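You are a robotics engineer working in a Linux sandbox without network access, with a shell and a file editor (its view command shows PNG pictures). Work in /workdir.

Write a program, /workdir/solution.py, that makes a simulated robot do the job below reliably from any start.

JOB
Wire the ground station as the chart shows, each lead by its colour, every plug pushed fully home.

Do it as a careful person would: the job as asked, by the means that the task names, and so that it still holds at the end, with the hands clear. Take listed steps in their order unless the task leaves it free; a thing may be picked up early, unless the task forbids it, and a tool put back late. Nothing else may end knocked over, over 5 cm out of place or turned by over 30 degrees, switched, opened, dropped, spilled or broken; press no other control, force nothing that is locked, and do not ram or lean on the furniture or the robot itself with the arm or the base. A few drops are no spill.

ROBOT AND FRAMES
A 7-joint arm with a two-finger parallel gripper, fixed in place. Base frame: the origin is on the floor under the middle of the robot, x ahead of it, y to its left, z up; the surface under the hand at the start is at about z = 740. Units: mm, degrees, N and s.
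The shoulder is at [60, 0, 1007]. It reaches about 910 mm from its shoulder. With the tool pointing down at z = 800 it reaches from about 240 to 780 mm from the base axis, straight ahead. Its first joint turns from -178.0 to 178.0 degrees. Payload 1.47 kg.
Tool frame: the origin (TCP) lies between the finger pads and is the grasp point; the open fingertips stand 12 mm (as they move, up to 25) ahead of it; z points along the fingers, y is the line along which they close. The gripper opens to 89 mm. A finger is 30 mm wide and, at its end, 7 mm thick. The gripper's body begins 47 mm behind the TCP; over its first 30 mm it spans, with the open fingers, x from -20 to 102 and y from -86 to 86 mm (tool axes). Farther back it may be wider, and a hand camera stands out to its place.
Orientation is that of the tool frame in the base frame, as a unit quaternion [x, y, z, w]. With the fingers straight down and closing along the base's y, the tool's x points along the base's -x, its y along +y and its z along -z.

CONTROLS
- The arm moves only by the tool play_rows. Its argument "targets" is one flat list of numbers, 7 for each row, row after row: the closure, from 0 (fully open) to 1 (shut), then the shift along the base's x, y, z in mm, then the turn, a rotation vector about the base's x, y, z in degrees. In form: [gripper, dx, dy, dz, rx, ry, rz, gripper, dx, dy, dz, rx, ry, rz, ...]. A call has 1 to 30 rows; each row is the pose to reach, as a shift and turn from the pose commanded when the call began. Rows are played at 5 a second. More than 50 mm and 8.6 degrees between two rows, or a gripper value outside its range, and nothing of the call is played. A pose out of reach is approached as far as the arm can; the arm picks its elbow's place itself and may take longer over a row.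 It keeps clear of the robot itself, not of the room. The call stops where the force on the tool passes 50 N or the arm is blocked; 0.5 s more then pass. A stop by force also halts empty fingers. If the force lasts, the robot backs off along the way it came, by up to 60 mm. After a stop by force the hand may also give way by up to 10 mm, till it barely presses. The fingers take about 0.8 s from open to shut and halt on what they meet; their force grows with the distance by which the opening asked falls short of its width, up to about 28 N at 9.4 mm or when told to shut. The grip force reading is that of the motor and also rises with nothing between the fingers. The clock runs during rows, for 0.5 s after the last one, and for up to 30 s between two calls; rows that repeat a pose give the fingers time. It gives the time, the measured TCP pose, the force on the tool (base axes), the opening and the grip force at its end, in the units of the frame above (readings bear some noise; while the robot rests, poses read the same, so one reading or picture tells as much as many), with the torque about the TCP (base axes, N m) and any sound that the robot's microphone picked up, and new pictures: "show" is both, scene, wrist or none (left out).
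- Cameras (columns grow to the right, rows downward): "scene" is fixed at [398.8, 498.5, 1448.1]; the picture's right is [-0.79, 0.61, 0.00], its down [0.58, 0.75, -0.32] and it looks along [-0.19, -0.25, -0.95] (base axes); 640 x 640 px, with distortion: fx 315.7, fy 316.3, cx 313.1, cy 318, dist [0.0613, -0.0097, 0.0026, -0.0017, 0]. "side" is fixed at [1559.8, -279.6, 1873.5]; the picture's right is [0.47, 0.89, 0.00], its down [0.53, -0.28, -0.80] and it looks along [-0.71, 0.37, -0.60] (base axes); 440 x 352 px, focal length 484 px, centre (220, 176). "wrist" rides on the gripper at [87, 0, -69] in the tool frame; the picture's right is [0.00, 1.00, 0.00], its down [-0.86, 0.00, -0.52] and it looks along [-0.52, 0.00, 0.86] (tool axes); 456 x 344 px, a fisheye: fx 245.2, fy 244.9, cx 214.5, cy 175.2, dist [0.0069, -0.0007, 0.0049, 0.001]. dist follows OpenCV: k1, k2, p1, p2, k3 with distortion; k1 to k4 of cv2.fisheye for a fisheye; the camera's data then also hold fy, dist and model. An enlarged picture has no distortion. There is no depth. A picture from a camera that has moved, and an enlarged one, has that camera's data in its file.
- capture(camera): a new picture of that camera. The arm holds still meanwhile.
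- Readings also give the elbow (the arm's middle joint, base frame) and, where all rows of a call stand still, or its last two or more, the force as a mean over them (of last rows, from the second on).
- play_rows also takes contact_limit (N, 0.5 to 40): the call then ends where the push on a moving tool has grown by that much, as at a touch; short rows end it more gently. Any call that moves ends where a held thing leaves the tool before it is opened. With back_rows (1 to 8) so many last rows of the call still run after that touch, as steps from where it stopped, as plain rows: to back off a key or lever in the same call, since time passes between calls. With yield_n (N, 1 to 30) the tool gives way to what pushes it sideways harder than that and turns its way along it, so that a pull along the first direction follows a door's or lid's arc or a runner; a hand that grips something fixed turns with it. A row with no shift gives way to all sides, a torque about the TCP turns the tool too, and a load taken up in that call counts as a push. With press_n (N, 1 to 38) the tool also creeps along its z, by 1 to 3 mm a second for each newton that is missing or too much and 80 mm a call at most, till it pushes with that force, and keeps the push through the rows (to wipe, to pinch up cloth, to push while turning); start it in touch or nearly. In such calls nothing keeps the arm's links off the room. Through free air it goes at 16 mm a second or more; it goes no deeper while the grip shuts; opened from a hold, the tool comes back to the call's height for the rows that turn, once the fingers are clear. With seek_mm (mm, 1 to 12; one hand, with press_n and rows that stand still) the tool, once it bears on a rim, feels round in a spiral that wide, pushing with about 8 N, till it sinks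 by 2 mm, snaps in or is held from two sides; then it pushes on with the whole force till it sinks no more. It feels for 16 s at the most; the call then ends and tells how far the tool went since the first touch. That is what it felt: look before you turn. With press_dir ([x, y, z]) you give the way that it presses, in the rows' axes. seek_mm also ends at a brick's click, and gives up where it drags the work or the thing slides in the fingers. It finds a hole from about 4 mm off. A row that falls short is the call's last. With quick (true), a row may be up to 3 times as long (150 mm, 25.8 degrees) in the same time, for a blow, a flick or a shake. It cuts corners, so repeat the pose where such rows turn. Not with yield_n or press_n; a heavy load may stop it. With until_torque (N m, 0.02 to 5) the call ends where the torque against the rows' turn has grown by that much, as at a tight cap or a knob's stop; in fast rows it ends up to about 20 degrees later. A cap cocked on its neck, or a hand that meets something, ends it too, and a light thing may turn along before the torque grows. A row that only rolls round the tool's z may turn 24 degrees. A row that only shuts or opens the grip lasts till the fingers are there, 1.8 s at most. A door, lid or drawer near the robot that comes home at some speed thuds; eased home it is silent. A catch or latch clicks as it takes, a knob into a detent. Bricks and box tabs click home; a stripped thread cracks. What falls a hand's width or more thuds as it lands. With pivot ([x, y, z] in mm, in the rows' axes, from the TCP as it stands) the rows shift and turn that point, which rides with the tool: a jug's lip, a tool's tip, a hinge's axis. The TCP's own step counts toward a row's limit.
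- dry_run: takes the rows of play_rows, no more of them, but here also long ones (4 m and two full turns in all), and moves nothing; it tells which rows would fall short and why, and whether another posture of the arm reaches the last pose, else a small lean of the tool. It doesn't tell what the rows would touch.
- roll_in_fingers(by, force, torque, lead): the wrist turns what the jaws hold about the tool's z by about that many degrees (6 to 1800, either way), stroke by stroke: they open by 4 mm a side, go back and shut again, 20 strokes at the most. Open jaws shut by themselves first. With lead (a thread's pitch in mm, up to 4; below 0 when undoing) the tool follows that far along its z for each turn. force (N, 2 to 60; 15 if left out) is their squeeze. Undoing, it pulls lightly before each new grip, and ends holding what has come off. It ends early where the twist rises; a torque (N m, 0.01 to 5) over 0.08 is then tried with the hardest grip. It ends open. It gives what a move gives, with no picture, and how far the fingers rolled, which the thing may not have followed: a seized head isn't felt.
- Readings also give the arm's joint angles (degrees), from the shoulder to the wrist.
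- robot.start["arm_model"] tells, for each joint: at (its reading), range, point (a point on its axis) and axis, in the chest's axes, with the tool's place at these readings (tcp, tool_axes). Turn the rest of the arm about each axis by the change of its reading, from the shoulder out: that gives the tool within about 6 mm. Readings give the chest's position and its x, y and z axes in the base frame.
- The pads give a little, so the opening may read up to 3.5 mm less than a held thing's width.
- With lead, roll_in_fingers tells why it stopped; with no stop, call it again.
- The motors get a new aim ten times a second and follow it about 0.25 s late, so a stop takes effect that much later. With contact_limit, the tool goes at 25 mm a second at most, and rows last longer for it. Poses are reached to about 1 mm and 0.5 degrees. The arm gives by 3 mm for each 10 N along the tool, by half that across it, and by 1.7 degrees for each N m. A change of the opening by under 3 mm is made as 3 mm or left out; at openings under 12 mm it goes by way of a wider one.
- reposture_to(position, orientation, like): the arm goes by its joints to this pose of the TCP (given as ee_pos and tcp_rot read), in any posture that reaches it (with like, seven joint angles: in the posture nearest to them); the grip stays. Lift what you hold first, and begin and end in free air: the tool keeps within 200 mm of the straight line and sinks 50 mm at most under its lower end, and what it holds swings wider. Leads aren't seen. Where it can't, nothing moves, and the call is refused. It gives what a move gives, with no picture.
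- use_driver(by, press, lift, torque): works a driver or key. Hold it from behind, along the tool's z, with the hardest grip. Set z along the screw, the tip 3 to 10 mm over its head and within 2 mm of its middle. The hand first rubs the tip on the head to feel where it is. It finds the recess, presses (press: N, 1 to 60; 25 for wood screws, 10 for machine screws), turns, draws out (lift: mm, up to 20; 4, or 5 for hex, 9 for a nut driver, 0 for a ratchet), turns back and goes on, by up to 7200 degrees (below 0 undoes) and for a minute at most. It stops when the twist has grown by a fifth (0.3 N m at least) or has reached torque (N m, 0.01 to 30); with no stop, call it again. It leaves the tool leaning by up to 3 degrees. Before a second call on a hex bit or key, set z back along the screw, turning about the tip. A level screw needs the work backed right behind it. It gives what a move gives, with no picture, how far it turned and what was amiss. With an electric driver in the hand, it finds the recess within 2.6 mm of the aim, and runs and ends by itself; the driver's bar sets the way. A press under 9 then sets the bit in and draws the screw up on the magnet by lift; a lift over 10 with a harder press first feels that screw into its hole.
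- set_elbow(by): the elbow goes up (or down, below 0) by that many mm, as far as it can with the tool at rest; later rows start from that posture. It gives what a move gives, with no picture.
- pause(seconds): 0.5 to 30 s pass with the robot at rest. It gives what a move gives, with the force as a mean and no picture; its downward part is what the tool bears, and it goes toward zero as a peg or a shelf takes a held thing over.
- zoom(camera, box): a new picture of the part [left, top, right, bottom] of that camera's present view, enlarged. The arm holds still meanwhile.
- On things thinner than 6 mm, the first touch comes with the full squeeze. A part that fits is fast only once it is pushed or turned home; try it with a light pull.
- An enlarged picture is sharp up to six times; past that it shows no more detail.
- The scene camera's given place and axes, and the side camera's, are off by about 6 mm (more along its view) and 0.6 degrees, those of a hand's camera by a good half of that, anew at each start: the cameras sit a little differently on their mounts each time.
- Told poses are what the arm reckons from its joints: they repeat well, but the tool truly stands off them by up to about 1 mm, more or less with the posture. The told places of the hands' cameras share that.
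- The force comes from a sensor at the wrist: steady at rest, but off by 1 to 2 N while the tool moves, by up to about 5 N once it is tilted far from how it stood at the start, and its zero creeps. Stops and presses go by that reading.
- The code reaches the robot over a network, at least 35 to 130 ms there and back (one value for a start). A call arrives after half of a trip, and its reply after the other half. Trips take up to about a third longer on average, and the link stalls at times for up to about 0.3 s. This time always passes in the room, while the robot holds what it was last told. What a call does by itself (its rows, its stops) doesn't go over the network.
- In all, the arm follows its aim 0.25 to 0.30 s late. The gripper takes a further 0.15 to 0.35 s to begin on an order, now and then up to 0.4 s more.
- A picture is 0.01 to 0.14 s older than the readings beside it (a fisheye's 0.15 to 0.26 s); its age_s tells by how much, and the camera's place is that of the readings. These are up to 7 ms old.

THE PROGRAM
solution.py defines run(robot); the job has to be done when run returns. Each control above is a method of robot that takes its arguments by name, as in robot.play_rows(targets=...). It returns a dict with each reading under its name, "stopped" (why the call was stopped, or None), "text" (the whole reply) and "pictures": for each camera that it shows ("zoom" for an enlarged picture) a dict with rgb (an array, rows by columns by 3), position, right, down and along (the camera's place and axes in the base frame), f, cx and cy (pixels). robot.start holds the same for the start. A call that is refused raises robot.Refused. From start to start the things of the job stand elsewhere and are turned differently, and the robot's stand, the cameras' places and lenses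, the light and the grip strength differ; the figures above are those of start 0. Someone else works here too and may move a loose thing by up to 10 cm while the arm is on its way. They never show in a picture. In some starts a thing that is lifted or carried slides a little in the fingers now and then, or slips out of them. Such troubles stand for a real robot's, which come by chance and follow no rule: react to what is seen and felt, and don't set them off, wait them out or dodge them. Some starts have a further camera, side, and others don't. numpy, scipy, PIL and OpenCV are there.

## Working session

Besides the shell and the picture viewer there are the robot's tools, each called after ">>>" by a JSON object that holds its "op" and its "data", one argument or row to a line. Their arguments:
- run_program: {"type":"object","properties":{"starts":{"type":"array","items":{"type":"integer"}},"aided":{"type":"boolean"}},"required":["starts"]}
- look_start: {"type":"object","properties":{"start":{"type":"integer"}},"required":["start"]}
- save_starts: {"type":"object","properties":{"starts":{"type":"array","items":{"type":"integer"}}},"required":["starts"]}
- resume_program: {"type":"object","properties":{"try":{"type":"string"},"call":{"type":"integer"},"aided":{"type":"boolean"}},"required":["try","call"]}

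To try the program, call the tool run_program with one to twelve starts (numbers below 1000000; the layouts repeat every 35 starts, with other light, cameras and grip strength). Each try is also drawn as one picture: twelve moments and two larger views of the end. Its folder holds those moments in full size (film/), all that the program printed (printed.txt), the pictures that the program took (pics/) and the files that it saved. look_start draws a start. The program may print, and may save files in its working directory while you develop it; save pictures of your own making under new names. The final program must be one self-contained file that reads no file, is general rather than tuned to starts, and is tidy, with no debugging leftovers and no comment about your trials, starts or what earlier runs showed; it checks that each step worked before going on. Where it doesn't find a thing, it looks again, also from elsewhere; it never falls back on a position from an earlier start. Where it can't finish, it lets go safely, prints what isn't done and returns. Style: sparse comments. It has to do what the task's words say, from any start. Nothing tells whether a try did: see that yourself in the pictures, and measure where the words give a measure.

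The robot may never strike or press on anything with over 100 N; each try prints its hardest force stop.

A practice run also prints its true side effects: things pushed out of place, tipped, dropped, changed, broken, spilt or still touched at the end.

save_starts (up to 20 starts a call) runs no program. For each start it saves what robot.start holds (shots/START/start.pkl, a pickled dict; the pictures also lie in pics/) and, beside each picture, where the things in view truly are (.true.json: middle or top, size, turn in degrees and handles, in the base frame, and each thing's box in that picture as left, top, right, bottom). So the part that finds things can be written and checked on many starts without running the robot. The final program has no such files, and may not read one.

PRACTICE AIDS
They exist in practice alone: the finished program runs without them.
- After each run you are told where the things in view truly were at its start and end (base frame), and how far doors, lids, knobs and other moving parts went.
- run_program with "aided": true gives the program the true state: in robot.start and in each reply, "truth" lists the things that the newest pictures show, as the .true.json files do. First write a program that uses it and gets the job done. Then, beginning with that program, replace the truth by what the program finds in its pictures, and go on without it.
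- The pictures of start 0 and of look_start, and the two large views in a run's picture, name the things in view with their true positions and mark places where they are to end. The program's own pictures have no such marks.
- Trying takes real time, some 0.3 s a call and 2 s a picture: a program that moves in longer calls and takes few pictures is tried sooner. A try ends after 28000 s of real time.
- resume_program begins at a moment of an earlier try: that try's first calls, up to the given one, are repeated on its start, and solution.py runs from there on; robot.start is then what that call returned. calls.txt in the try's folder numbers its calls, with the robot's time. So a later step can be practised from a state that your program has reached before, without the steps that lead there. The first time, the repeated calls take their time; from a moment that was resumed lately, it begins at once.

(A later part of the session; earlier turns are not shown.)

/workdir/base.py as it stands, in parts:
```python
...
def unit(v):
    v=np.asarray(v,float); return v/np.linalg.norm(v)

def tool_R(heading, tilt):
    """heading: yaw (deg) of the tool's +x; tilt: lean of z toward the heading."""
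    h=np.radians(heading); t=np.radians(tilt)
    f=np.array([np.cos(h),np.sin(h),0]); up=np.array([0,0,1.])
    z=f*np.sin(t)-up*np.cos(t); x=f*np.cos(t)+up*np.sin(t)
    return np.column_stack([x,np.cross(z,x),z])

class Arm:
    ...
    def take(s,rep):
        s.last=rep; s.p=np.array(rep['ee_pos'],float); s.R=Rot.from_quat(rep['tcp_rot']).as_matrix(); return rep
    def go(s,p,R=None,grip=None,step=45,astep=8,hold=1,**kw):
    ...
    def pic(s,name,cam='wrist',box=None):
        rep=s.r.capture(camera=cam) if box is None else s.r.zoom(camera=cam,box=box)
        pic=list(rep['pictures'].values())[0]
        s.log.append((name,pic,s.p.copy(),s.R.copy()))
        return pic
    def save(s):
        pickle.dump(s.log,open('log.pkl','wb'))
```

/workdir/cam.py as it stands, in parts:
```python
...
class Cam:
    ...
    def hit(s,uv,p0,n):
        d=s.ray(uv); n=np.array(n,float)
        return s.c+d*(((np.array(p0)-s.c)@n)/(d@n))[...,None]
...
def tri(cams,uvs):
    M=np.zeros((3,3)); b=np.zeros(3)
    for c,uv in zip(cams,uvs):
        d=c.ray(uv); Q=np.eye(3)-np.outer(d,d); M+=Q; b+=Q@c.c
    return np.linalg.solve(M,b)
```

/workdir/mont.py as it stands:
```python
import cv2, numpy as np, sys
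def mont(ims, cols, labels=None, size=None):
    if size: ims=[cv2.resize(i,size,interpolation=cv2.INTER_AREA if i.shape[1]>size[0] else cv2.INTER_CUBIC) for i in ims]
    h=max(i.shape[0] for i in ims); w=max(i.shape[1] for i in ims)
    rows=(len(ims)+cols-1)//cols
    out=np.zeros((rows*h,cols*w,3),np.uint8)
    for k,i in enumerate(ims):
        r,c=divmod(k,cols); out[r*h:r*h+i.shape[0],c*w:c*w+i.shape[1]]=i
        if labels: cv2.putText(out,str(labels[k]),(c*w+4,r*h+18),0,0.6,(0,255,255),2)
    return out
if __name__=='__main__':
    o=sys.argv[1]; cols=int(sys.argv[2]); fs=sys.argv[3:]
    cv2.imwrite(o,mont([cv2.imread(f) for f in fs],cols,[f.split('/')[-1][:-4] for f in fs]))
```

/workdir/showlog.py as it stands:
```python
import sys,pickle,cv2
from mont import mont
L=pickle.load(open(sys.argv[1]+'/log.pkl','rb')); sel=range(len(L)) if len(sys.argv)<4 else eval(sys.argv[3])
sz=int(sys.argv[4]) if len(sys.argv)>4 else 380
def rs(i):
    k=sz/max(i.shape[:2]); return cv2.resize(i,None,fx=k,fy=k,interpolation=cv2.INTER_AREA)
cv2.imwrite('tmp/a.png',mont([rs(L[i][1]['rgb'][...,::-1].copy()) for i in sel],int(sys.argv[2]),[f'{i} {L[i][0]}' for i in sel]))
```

```bash
cd /workdir; cat > kin2.py <<'E'
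def rot_y(a):
    c, s, o = np.cos(a), np.sin(a), np.zeros_like(a)
    return np.stack([c, o, s, o, o + 1, o, -s, o, c], -1).reshape(np.shape(a) + (3, 3))


def rot_z(a):
    c, s, o = np.cos(a), np.sin(a), np.zeros_like(a)
    return np.stack([c, -s, o, s, c, o, o, o, o + 1], -1).reshape(np.shape(a) + (3, 3))


class Kinematics:
    """The arm as a chain of z, y, z, y, z, y, z joints, measured from its model."""

    def __init__(self, start):
        model = start["arm_model"]
        R, shift, points = np.eye(3), np.zeros(3), []
        for point, axis, at in zip(np.array(model["point"]), model["axis"], model["at"]):
            points.append(R @ point + shift)
            back = Rot.from_rotvec(-unit(axis) * at, degrees=True).as_matrix()
            shift, R = shift + R @ (point - back @ point), R @ back
        flat = np.array([1.0, 0.0, 1.0])
        self.shoulder = points[1] + start["chest position"]
        self.upper = (points[3] - points[1]) * flat
        self.fore = (points[5] - points[3]) * flat
        self.hand = (R @ model["tcp"] + shift - points[5]) * flat
        self.mount = np.round(R @ np.transpose(model["tool_axes"]))
        self.limits = np.array(model["range"], float)

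    def forward(self, q):
        """Elbow, wrist, TCP and tool axes for joint angles of shape (..., 7)."""
        a = np.moveaxis(np.radians(q), -1, 0)
        R3 = rot_z(a[0]) @ rot_y(a[1]) @ rot_z(a[2])
        R4 = R3 @ rot_y(a[3])
        R6 = R4 @ rot_z(a[4]) @ rot_y(a[5])
        elbow = self.shoulder + R3 @ self.upper
        wrist = elbow + R4 @ self.fore
        return elbow, wrist, wrist + R6 @ self.hand, R6 @ rot_z(a[6]) @ self.mount

    def postures(self, p, R):
        """Joint angles that reach a pose, sampled along the last joint."""
        q7 = np.radians(np.arange(*self.limits[6], 1.5))
        R6 = R @ self.mount.T @ rot_z(-q7)
        reach = p - R6 @ self.hand - self.shoulder
        a, b = np.linalg.norm(self.upper), np.linalg.norm(self.fore)
        bend = ((reach ** 2).sum(1) - a * a - b * b) / (2 * a * b)
        q4 = np.arccos(np.clip(bend, -1, 1)) + np.arctan2(*self.upper[::2]) - np.arctan2(*self.fore[::2])
        v = rot_y(-q4) @ self.upper + self.fore
        w = np.einsum("nji,nj->ni", R6, reach)
        sine = -w[:, 1] / v[:, 0]
        ok = (np.abs(bend) < 1) & (np.abs(sine) < 1)
        q4, q7, R6, v, w, first = q4[ok], q7[ok], R6[ok], v[ok], w[ok], np.arcsin(sine[ok])
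        found = []
        for q5 in (first, np.pi - first):
            q6 = np.arctan2(v[:, 0] * np.cos(q5), v[:, 2]) - np.arctan2(w[:, 0], w[:, 2])
            R3 = R6 @ rot_y(-q6) @ rot_z(-q5) @ rot_y(-q4)
            for s in (1, -1):
                found.append(np.column_stack([
                    np.arctan2(s * R3[:, 1, 2], s * R3[:, 0, 2]), s * np.arccos(np.clip(R3[:, 2, 2], -1, 1)),
                    np.arctan2(s * R3[:, 2, 1], -s * R3[:, 2, 0]), q4, q5, q6, q7]))
        q = np.degrees(np.vstack(found))
        q[:, 4:6] = (q[:, 4:6] + 180) % 360 - 180
        return q[((q > self.limits[:, 0]) & (q < self.limits[:, 1])).all(1)]
E
cat base.py kin2.py > t.py; cat >> t.py <<'E'
np.set_printoptions(precision=0,suppress=True,linewidth=150)
k=Kinematics(pickle.load(open('shots/4/start.pkl','rb')))
print(k.shoulder,k.upper,k.fore,k.hand,k.mount)
for p,R in (([225,100,768],tool_R(90,10)),([225,0,768],tool_R(90,10)),([395,69,802],tool_R(0,28)),([395,69,802],tool_R(180,-8))):
    q=k.postures(np.array(p),R); e,w,t,RR=k.forward(q); print(len(q),np.abs(t-p).max().round(3),np.abs(RR-R).max().round(4))
    s=np.where((e[:,2]>1100)&(np.abs(q[:,2])<100))[0]
    print(np.c_[q,e,w][s[::max(1,len(s)//10)]])
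E
python3 t.py; python3 -c "
from cam import *
np.set_printoptions(precision=0,suppress=True)
c=Cam(pickle.load(open('shots/1/start.pkl','rb'))['pictures']['scene']); c2=Cam(pickle.load(open('shots/2/start.pkl','rb'))['pictures']['scene'])
print('mast',tri([c,c2],[(390,455),(378,368)]),tri([c,c2],[(426,175),(498,105)]))
print('stand',c.hit([(283,397),(365,390),(410,462),(291,478)],[0,0,740],[0,0,1]))
c=Cam(pickle.load(open('shots/4/start.pkl','rb'))['pictures']['scene']);L=pickle.load(open('runs/004_start4/log.pkl','rb')); z=Cam(L[18][1]); L=pickle.load(open('runs/003_start4/log.pkl','rb')); w=Cam(L[9][1])
print('chart corner',tri([z,w],[(411,401),(113,173)]), 'dot',tri([z,w],[(448,230),(154,268)]),tri([z,w],[(324,125),(276,268)]))
"
```

```text
[  60.    0. 1007.] [ 53.   0. 293.] [-78.  -0. 342.] [-76.   0. 247.] [[-1.  0. -0.]
 [-0. -1. -0.]
 [-0. -0.  1.]]
223 0.0 0.0
[[ -60.   67.  100.  171.  100.  -59. -158.  236. -205. 1132.  197.  127. 1023.]
 [ -82.    6.   97.  159. -170.  -20.   95.  115.  -18. 1299.  301.   64. 1012.]
 [ 114.  -40.  -74.  168.  117.  -35. -172.  177. -143. 1241.  214.  131. 1024.]
 [ -82.  -37.   82.  170. -105.  -49.   20.   88.  176. 1246.  251.  -13.  999.]
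 [ -75.  -14.   75.  166. -126.  -29.   40.   94.   68. 1295.  273.   -1. 1001.]
 [ -63.   -4.   68.  162. -142.  -23.   59.  102.   24. 1301.  290.   19. 1004.]
 [  79.   -2.  -69.  160. -157.  -21.   78.  110.   -1. 1301.  299.   42. 1008.]
 [  99.   -7.  -83.  159. -172.  -20.   98.  116.  -20. 1299.  300.   68. 1013.]
 [ 105.  -15.  -79.  159.  164.  -20.  131.  127.  -50. 1293.  282.  106. 1020.]
 [ 107.  -20.  -75.  161.  149.  -22.  150.  134.  -71. 1286.  262.  122. 1023.]
 [ 109.  -28.  -73.  164.  133.  -26.  170.  148.  -99. 1273.  238.  131. 1024.]]
238 0.0 0.0
[[  62.   64.  -92.  172. -100.  -74.  -18.  229.  207. 1138.  202. -114.  998.]
 [  67.   18.  -99.  166. -129.  -34.   10.  140.   54. 1289.  238. -117.  998.]
 [  68.    3.  -94.  162. -151.  -26.   36.  114.   -6. 1300.  270. -103. 1000.]
 [-105.    6.   87.  159. -171.  -24.   64.  102.  -45. 1298.  293.  -76. 1005.]
 [-104.   19.   98.  160.  159.  -25.  104.   90.  -97. 1287.  299.  -25. 1014.]
 [-115.  -27.   82.  168. -119.  -41.   -1.  161.   94. 1271.  224. -118.  998.]
 [-112.   -8.   83.  163. -142.  -28.   26.  121.   13. 1298.  258. -110.  999.]
 [  75.   -5.  -94.  160. -169.  -24.   60.  103.  -41. 1299.  291.  -80. 1005.]
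 [  76.  -18.  -83.  160.  161.  -24.  101.   91.  -93. 1288.  300.  -29. 1014.]
 [  78.  -28.  -77.  163.  141.  -29.  128.   83. -137. 1270.  285.    3. 1019.]
 [  83.  -49.  -77.  168.  117.  -43.  155.   84. -218. 1208.  257.   25. 1023.]]
580 0.0 0.0
[[ -55.   69.   90.  161.   70.  -79.  -68.  258. -195. 1114.  255.  140. 1007.]
 [ 122.  -29.  -88.  164.   75.  -44.  -54.  179.  -93. 1264.  239.  130.  999.]
 [ -18.   -8.   44.  174.   25.  -15.    0.   67.   36. 1302.  212.   68.  984.]
 [ -57.  -18.   61.  172.  -46.  -17.   54.   64.   79. 1294.  240.    7.  999.]
 [ 113.    9.  -98.  148. -175.   -6. -168.   93.   55. 1298.  345.   85. 1055.]
 [ 121.   12.  -90.  154.  134.   -4. -102.   72.   81. 1293.  293.  143. 1027.]
 [ 130.   64.  -89.  165.  106.   43.  -48.  -69.  236. 1134.  234.  125.  996.]
 [ -63.  -11.   90.  151.  149.   -5. -121.   83.   72. 1295.  314.  134. 1038.]
 [ -52.  -25.   88.  161.  109.    8.  -67.   26.  129. 1273.  253.  139. 1006.]
 [  35.   -8.  -35.  160. -112.    4.  110.   80.  -23. 1303.  302.   -2. 1032.]
 [ -61.   -8.   69.  150. -153.   -5.  164.   93.   42. 1300.  344.   48. 1054.]]
316 0.0 0.0
[[ -95.   35.   99.  156.  -63.   40. -123.   97. -166. 1251.  320.    5. 1041.]
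 [  -4.   -9.   17.  161.    3.   20. -169.   64.   15. 1304.  287.   55. 1036.]
 [  68.  -16.  -62.  159.  -37.   25. -140.   82.  -69. 1296.  303.   21. 1038.]
 [ -65.  -65.   85.  154.   79.   63.  140.   -2.  260. 1137.  303.  118. 1038.]
 [ -46.  -17.   65.  160.   34.   24.  168.   48.   81. 1293.  287.   84. 1036.]
 [  74.   32.  -78.  136. -128.  -40.  -42.  154.  143. 1251.  417.   19. 1054.]
 [  55.   17.  -50.  132. -156.  -31.  -13.  161.   75. 1277.  434.   52. 1057.]
 [  -1.   13.   18.  131.  168.  -30.   26.  174.   13. 1282.  428.  102. 1056.]
 [ -37.   21.   62.  134.  141.  -35.   54.  190.  -39. 1272.  404.  131. 1053.]
 [ -52.   49.   87.  139.  108.  -57.   83.  238. -145. 1196.  370.  144. 1048.]
 [ 128.  -43.  -95.  139.  112.  -52.   80.  228. -128. 1217.  374.  144. 1048.]]
mast [-72. 203. 772.] [ -98.  174. 1404.]
stand [[ 169. -127.  740.]
 [-144. -105.  740.]
 [-130.  208.  740.]
 [ 177.  190.  740.]]
chart corner [ 563. -355.  828.] dot [ 609. -284.  958.] [ 607. -113.  959.]
```

```bash
cd /workdir; cat base.py cam.py kin2.py > solution.py; cat >> solution.py <<'E'
def gr(w): return 1-w/88.8
def tell(a,col):
    rep=a.r.capture(camera='scene')
    print('   TRUE',[(t['centre'],t['yaw'],t['tilt']) for t in rep['truth'] if t['name']==col+' plug'], a.p, 'tilt %.1f'%np.degrees(np.arccos(-a.R[2,2])))
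def rp(a,k,p,R):
    q=k.postures(np.array(p,float),R); e=k.forward(q)[0]
    c=np.linalg.norm((q-a.last['joint angles'])*[1,1,1,1,1,1,.3],axis=1)+np.maximum(0,1250-e[:,2])+5*np.maximum(0,np.abs(q[:,6])-150)
    q=q[c.argmin()]; t=a.last['clock']
    rep=a.take(a.r.reposture_to(position=list(map(float,p)),orientation=Rot.from_matrix(R).as_quat().tolist(),like=q.tolist()))
    print('rp',np.round(p),a.p,np.round(q),rep['joint angles'],'%.1f s'%(rep['clock']-t),rep['stopped'])
def st(a,d,**kw):
    rep=a.take(a.r.play_rows(targets=[a.grip,*d,0,0,0]*3,**kw)); print('  ',a.p,rep['mean force'],rep['wrist_torque'],rep.get('heard'),rep['stopped'])
def job(a,k,col,body,head,tilt,sock,err,mode):
    R=tool_R(head,tilt); f=tool_R(head,0)[:,0]
    back=30*np.cos(np.radians(tilt))-10.5
    corner=np.array([*body,740.])-f*back
    g=corner-R@[-15,0,24.3]
    rp(a,k,g+[0,0,60],R); a.go(a.p,R,grip=gr(22),hold=3); a.pic('pre')
    a.go(g+[0,0,5],R,hold=2); a.go(g+[0,0,-5],R,contact_limit=3); print('touch at',a.p-g); a.go(a.p+[0,0,1],R,hold=2)
    off=a.R.T@(np.array([*body,746.5])-a.p); print('off',off)
    a.go(a.p,R,grip=1,hold=3); print(a.last['grasp_force'])
    a.go(a.p+[0,0,60],R,hold=2); a.pic('held',box=[165,140,265,240]); tell(a,col)
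    R=tool_R(0,tilt); tip=15+(14 if col in 'purple yellow' else 10)
    s=np.array(sock)-[tip,0,0]+err-R@off
    rp(a,k,s+[-50,0,30],R); a.pic('held',box=[165,140,265,240]); tell(a,col)
    a.go(s-[8,0,0],R,hold=2); a.go(s-[4,0,0],R,hold=2); a.pic('w'); tell(a,col)
    if mode=='step':
        for i in range(11): st(a,[2,0,0])
    else:
        rep=a.go(s+[6,0,0],R,contact_limit=2)
        rep=a.take(a.r.play_rows(targets=[1,0,0,0,0,0,0]*3,press_n=10,seek_mm=5,press_dir=[1,0,0])); print([l for l in rep['text'].split('\n') if 'chest' not in l and 'joint' not in l])
        tell(a,col)
        for i in range(4): st(a,[2,0,0])
    a.pic('held',box=[165,140,265,240]); tell(a,col)
    st(a,[-np.clip(-a.last['mean force'][0]*.15,0,5),0,0])
    a.go(a.p,a.R,grip=gr(24),hold=3); a.go(a.p+[-25,0,50],a.R); a.pic('w'); tell(a,col)
def run(robot):
    a=Arm(robot); k=Kinematics(robot.start)
    job(a,k,'purple',(370.5,-359),256,45,(439,-463,780),[0,0,0],'step')
    job(a,k,'blue',(311,-290),257,10,(439,-283,780),[0,1.5,0],'step')
    job(a,k,'yellow',(283,-40),89,10,(439,19,780),[0,2,2],'seek')
    job(a,k,'red',(241,-383),270,45,(439,-413,780),[0,-2,-2],'seek')
    a.save()
E
```

```text
(no output)
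```

>>> {"op": "run_program", "data": {
  "starts": [4],
  "aided": true
}}

```text
start 4: the program crashed; ended at 82 s after 81 calls; force stops 0; side effects: gs yellow lead a is still touched; picture: runs/008_start4/film.png
truly, at the start (base frame, mm): red lead middle [240.0, -141.0, 743.0]; red plug middle [239.0, 102.0, 746.0], turned 0.0 degrees; red plug middle [241.0, -383.0, 746.0], turned -180.0 degrees; yellow lead middle [280.0, -283.0, 743.0]; yellow plug middle [283.0, -38.0, 746.0], turned -1.0 degrees; yellow plug middle [276.0, -528.0, 746.0], turned 179.0 degrees; blue lead middle [368.0, -54.0, 743.0]; blue plug middle [413.0, 184.0, 746.0], turned -13.0 degrees; blue plug middle [311.0, -290.0, 746.0], turned 167.0 degrees; orange lead middle [397.0, -271.0, 743.0]; orange plug middle [409.0, -29.0, 746.0], turned -3.0 degrees; orange plug middle [385.0, -514.0, 746.0], turned 177.0 degrees; purple lead middle [338.0, -127.0, 744.0]; purple plug middle [293.0, 108.0, 746.0], turned -4.0 degrees; purple plug middle [370.0, -361.0, 746.0], turned 166.0 degrees
truly, at the end (base frame, mm): red lead middle [240.0, -141.0, 743.0]; red plug middle [239.0, 102.0, 746.0], turned 0.0 degrees; red plug middle [241.0, -383.0, 746.0], turned -180.0 degrees; yellow lead middle [279.0, -276.0, 760.0]; yellow plug middle [283.0, -38.0, 806.0], turned -1.0 degrees; yellow plug middle [276.0, -519.0, 746.0], turned 179.0 degrees; blue lead middle [351.0, -104.0, 749.0]; blue plug middle [401.0, 126.0, 746.0], turned -20.0 degrees; blue plug middle [424.0, -282.0, 780.0], turned -90.0 degrees; orange lead middle [397.0, -271.0, 743.0]; orange plug middle [409.0, -29.0, 746.0], turned -3.0 degrees; orange plug middle [385.0, -514.0, 746.0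], turned 177.0 degrees; purple lead middle [333.0, -129.0, 744.0]; purple plug middle [291.0, 111.0, 746.0], turned 2.0 degrees; purple plug middle [372.0, -368.0, 746.0], turned 178.0 degrees
  TRUE [([401.0, 126.0, 746.0], -20.0, 90), ([424.0, -282.0, 780.0], -90.0, 91)] [ 396.6 -280.9  851.7] tilt 9.9
rp [283. -48. 827.] [282.7 -48.3 826.5] [ -55.  -42.   41.  170.   43.   57. -140.] [-51.4, -40.0, 37.0, 170.2, 40.3, 55.3, -138.0] 2.6 s None
go [282.7 -48.3 826.5] -> [282.9 -48.5 826.5] rot err 0.15 None [-51.4, -39.9, 36.9, 170.1, 40.2, 55.4, -137.9] [0.3, -0.1, 0.2] 20.7
go [282.9 -48.5 771.5] -> [282.5 -48.  771.6] rot err 0.12 None [-51.6, -23.2, 42.0, 172.3, 45.5, 36.6, -140.9] [0.3, 0.3, 0.3] 20.7
go [282.9 -48.5 761.5] -> [283.3 -48.2 767.4] rot err 0.15 stopped in row 2: the force on the tool changed by as much as was asked; the commanded pose now lies on the row's line, as far along as the tool got [-51.8, -21.2, 42.2, 172.2, 45.6, 34.7, -141.0] [-0.2, 0.8, 3.4] 20.7
touch at [0.44820177 0.29047368 0.86444894]
go [283.3 -48.2 768.4] -> [283.3 -48.4 768.4] rot err 0.15 None [-51.7, -21.6, 42.1, 172.2, 45.5, 35.1, -141.0] [0.3, 0.2, 0.2] 20.7
off [ 4.40659905 -0.45005067 23.03561024]
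go [283.3 -48.4 768.4] -> [283.3 -48.4 768.4] rot err 0.15 None [-51.7, -21.6, 42.1, 172.2, 45.5, 35.1, -141.0] [0.2, 0.1, 0.2] 13.1
28.2
go [283.3 -48.4 828.4] -> [282.6 -48.6 828.6] rot err 0.44 None [-50.6, -40.3, 36.4, 170.1, 39.3, 55.4, -136.9] [0.2, 0.1, -0.1] 13.1
   TRUE [([283.0, -38.0, 806.0], -1.0, 89), ([276.0, -519.0, 746.0], 179.0, 90)] [282.6 -48.6 828.6] tilt 9.7
Traceback (most recent call last):
  File "solution.py", line 182, in run
    job(a,k,'yellow',(283,-40),89,10,(439,19,780),[0,2,2],'seek')
    ~~~^^^^^^^^^^^^^^^^^^^^^^^^^^^^^^^^^^^^^^^^^^^^^^^^^^^^^^^^^^
  File "solution.py", line 166, in job
    rp(a,k,s+[-50,0,30],R); a.pic('held',box=[165,140,265,240]); tell(a,col)
    ~~^^^^^^^^^^^^^^^^^^^^
  File "solution.py", line 150, in rp
    rep=a.take(a.r.reposture_to(position=list(map(float,p)),orientation=Rot.from_matrix(R).as_quat().tolist(),like=q.tolist()))
               ~~~~~~~~~~~~~~~~^^^^^^^^^^^^^^^^^^^^^^^^^^^^^^^^^^^^^^^^^^^^^^^^^^^^^^^^^^^^^^^^^^^^^^^^^^^^^^^^^^^^^^^^^^^^^^^
Refused: it found no way there; nothing moved
```

```bash
cd /workdir; d=$(ls -d runs/* | tail -1); grep -v '^go' $d/printed.txt | cut -c1-420; python3 showlog.py $d 6 'range(len(L))' 320
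```

```text
rp [ 375. -342.  828.] [ 374.6 -341.6  827.6] [-58.  11.  25. 137. -78.  48. 134.] [-54.1, 11.0, 21.4, 137.2, -77.5, 47.4, 134.1] 2.4 s None
touch at [ 2.81734062 -2.2757305  18.3107035 ]
off [-19.9607308    2.49752123  42.16244316]
22.8
   TRUE [([293.0, 108.0, 746.0], -4.0, 90), ([370.0, -361.0, 746.0], 166.0, 90)] [ 377.  -344.7  846.8] tilt 44.9
rp [ 344. -461.  854.] [ 344.3 -460.2  854.6] [-121.   28.   55.  125.   43.   30. -109.] [-119.9, 27.3, 53.7, 124.9, 44.3, 30.1, -109.7] 5.5 s None
   TRUE [([293.0, 108.0, 746.0], -4.0, 90), ([370.0, -361.0, 746.0], 166.0, 90)] [ 344.3 -460.2  854.6] tilt 44.9
   TRUE [([293.0, 108.0, 746.0], -4.0, 90), ([370.0, -361.0, 746.0], 166.0, 90)] [ 390.4 -460.1  824.1] tilt 45.0
   [ 392.2 -461.2  823.8] [0.68, -0.43, -0.47] [0.05, 0.02, 0.04] None None
   [ 394.3 -460.9  824.1] [0.78, -0.28, -0.52] [0.03, 0.04, 0.03] None None
   [ 396.6 -460.9  824.1] [0.88, -0.28, -0.48] [0.04, 0.05, 0.03] None None
   [ 398.4 -460.3  823.9] [0.95, -0.37, -0.41] [0.04, 0.07, 0.05] None None
   [ 401.  -460.5  823.9] [0.85, -0.48, -0.31] [0.05, 0.08, 0.05] None None
   [ 402.3 -460.2  824.2] [0.77, -0.32, -0.39] [0.03, 0.04, 0.04] None None
   [ 404.3 -461.1  824.1] [0.88, -0.41, -0.45] [0.04, 0.05, 0.04] None None
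   [ 406.6 -460.7  823.8] [1.02, -0.31, -0.4] [0.05, 0.06, 0.05] None None
   [ 408.  -460.2  824. ] [0.86, -0.44, -0.38] [0.07, 0.04, 0.07] None None
   [ 410.5 -460.3  824. ] [0.83, -0.42, -0.46] [0.06, 0.05, 0.05] None None
   [ 411.9 -460.7  824.2] [0.13, -0.59, -0.28] [0.05, 0.04, 0.03] None None
   TRUE [([293.0, 108.0, 746.0], -4.0, 90), ([370.0, -361.0, 746.0], 166.0, 90)] [ 411.9 -460.7  824.2] tilt 45.2
   [ 411.9 -460.5  824.1] [-0.33, -1.12, -0.36] [0.04, 0.05, 0.02] None None
   TRUE [([293.0, 108.0, 746.0], -4.0, 90), ([370.0, -361.0, 746.0], 166.0, 90)] [ 387.6 -460.   874.2] tilt 45.0
rp [ 313. -282.  827.] [ 312.3 -281.3  826.1] [-117.  -19.   75.  151.   19.   31.   46.] [-117.5, -20.4, 76.4, 151.0, 21.9, 30.8, 43.4] 3.7 s None
touch at [ 0.48976806 -0.47412357  1.06444894]
off [ 4.185305    0.59902233 22.66570966]
27.8
   TRUE [([411.0, 172.0, 746.0], -11.0, 90), ([312.0, -290.0, 806.0], 167.0, 90)] [ 313.1 -282.   828. ] tilt 10.0
rp [ 356. -281.  832.] [ 356.5 -280.8  831.5] [-113.   -5.   68.  146.   23.   31.  -64.] [-106.2, -3.9, 61.3, 146.2, 21.1, 30.1, -62.5] 3.0 s None
   TRUE [([401.0, 127.0, 746.0], -20.0, 90), ([365.0, -281.0, 810.0], -90.0, 92)] [ 356.5 -280.8  831.5] tilt 10.0
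   TRUE [([401.0, 127.0, 746.0], -20.0, 90), ([410.0, -281.0, 780.0], -90.0, 92)] [ 401.9 -281.   801.6] tilt 10.0
   [ 404.3 -281.   801.6] [0.29, -0.17, -0.04] [0.02, 0.04, 0.01] None None
   [ 406.4 -280.8  801.7] [0.27, -0.16, 0.02] [0.02, 0.04, 0.01] None None
   [ 407.1 -281.9  801.3] [-0.15, -2.1, -1.21] [-0.01, 0.11, -0.07] None None
   [ 408.3 -281.9  801.2] [-2.71, -2.44, 0.08] [-0.02, 0.09, -0.06] None None
   [ 409.5 -282.   801.3] [-5.02, -1.79, 0.02] [-0.02, 0.13, -0.05] None None
   [ 410.3 -282.   801.5] [-7.46, -1.78, 1.79] [-0.02, 0.13, -0.04] None None
   [ 411.2 -282.   801.4] [-11.34, 0.1, 3.97] [0.01, 0.14, 0.02] None None
   [ 412.2 -282.2  801.6] [-13.98, 0.26, 5.23] [0.0, 0.19, 0.02] None None
   [ 412.7 -282.2  801.7] [-16.38, 1.14, 6.73] [0.02, 0.17, 0.04] None None
   [ 414.5 -282.2  801.6] [-15.8, 0.08, 6.2] [0.03, 0.19, 0.02] None None
   [ 416.5 -282.   801.5] [-15.65, -0.35, 5.99] [-0.02, 0.23, -0.01] snap None
   TRUE [([401.0, 126.0, 746.0], -20.0, 90), ([424.0, -282.0, 780.0], -90.0, 91)] [ 416.5 -282.   801.5] tilt 9.3
   [ 416.4 -282.   801.5] [-12.51, -0.1, 4.61] [0.0, 0.2, 0.01] None None
   TRUE [([401.0, 126.0, 746.0], -20.0, 90), ([424.0, -282.0, 780.0], -90.0, 91)] [ 396.6 -280.9  851.7] tilt 9.9
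rp [283. -48. 827.] [282.7 -48.3 826.5] [ -55.  -42.   41.  170.   43.   57. -140.] [-51.4, -40.0, 37.0, 170.2, 40.3, 55.3, -138.0] 2.6 s None
touch at [0.44820177 0.29047368 0.86444894]
off [ 4.40659905 -0.45005067 23.03561024]
28.2
   TRUE [([283.0, -38.0, 806.0], -1.0, 89), ([276.0, -519.0, 746.0], 179.0, 90)] [282.6 -48.6 828.6] tilt 9.7
Traceback (most recent call last):
  File "solution.py", line 182, in run
    job(a,k,'yellow',(283,-40),89,10,(439,19,780),[0,2,2],'seek')
    ~~~^^^^^^^^^^^^^^^^^^^^^^^^^^^^^^^^^^^^^^^^^^^^^^^^^^^^^^^^^^
  File "solution.py", line 166, in job
    rp(a,k,s+[-50,0,30],R); a.pic('held',box=[165,140,265,240]); tell(a,col)
    ~~^^^^^^^^^^^^^^^^^^^^
  File "solution.py", line 150, in rp
    rep=a.take(a.r.reposture_to(position=list(map(float,p)),orientation=Rot.from_matrix(R).as_quat().tolist(),like=q.tolist()))
               ~~~~~~~~~~~~~~~~^^^^^^^^^^^^^^^^^^^^^^^^^^^^^^^^^^^^^^^^^^^^^^^^^^^^^^^^^^^^^^^^^^^^^^^^^^^^^^^^^^^^^^^^^^^^^^^
Refused: it found no way there; nothing movedTraceback (most recent call last):
  File "/workdir/showlog.py", line 3, in <module>
    L=pickle.load(open(sys.argv[1]+'/log.pkl','rb')); sel=range(len(L)) if len(sys.argv)<4 else eval(sys.argv[3])
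                  ~~~~^^^^^^^^^^^^^^^^^^^^^^^^^^^^^
FileNotFoundError: [Errno 2] No such file or directory: 'runs/008_start4/log.pkl'
```

```bash
cd /workdir; d=$(ls -d runs/* | tail -1); python3 - <<'E'
import glob,cv2
from mont import mont
fs=[f for f in sorted(glob.glob('runs/008_start4/pics/*.png')) if 'scene' not in f and '000_' not in f]
print(len(fs))
fs=fs[:1]+fs[6:14]
cv2.imwrite('tmp/a.png',mont([cv2.imread(f) for f in fs],5,[f.split('/')[-1] for f in fs],(360,340)))
E
```

```text
14
```

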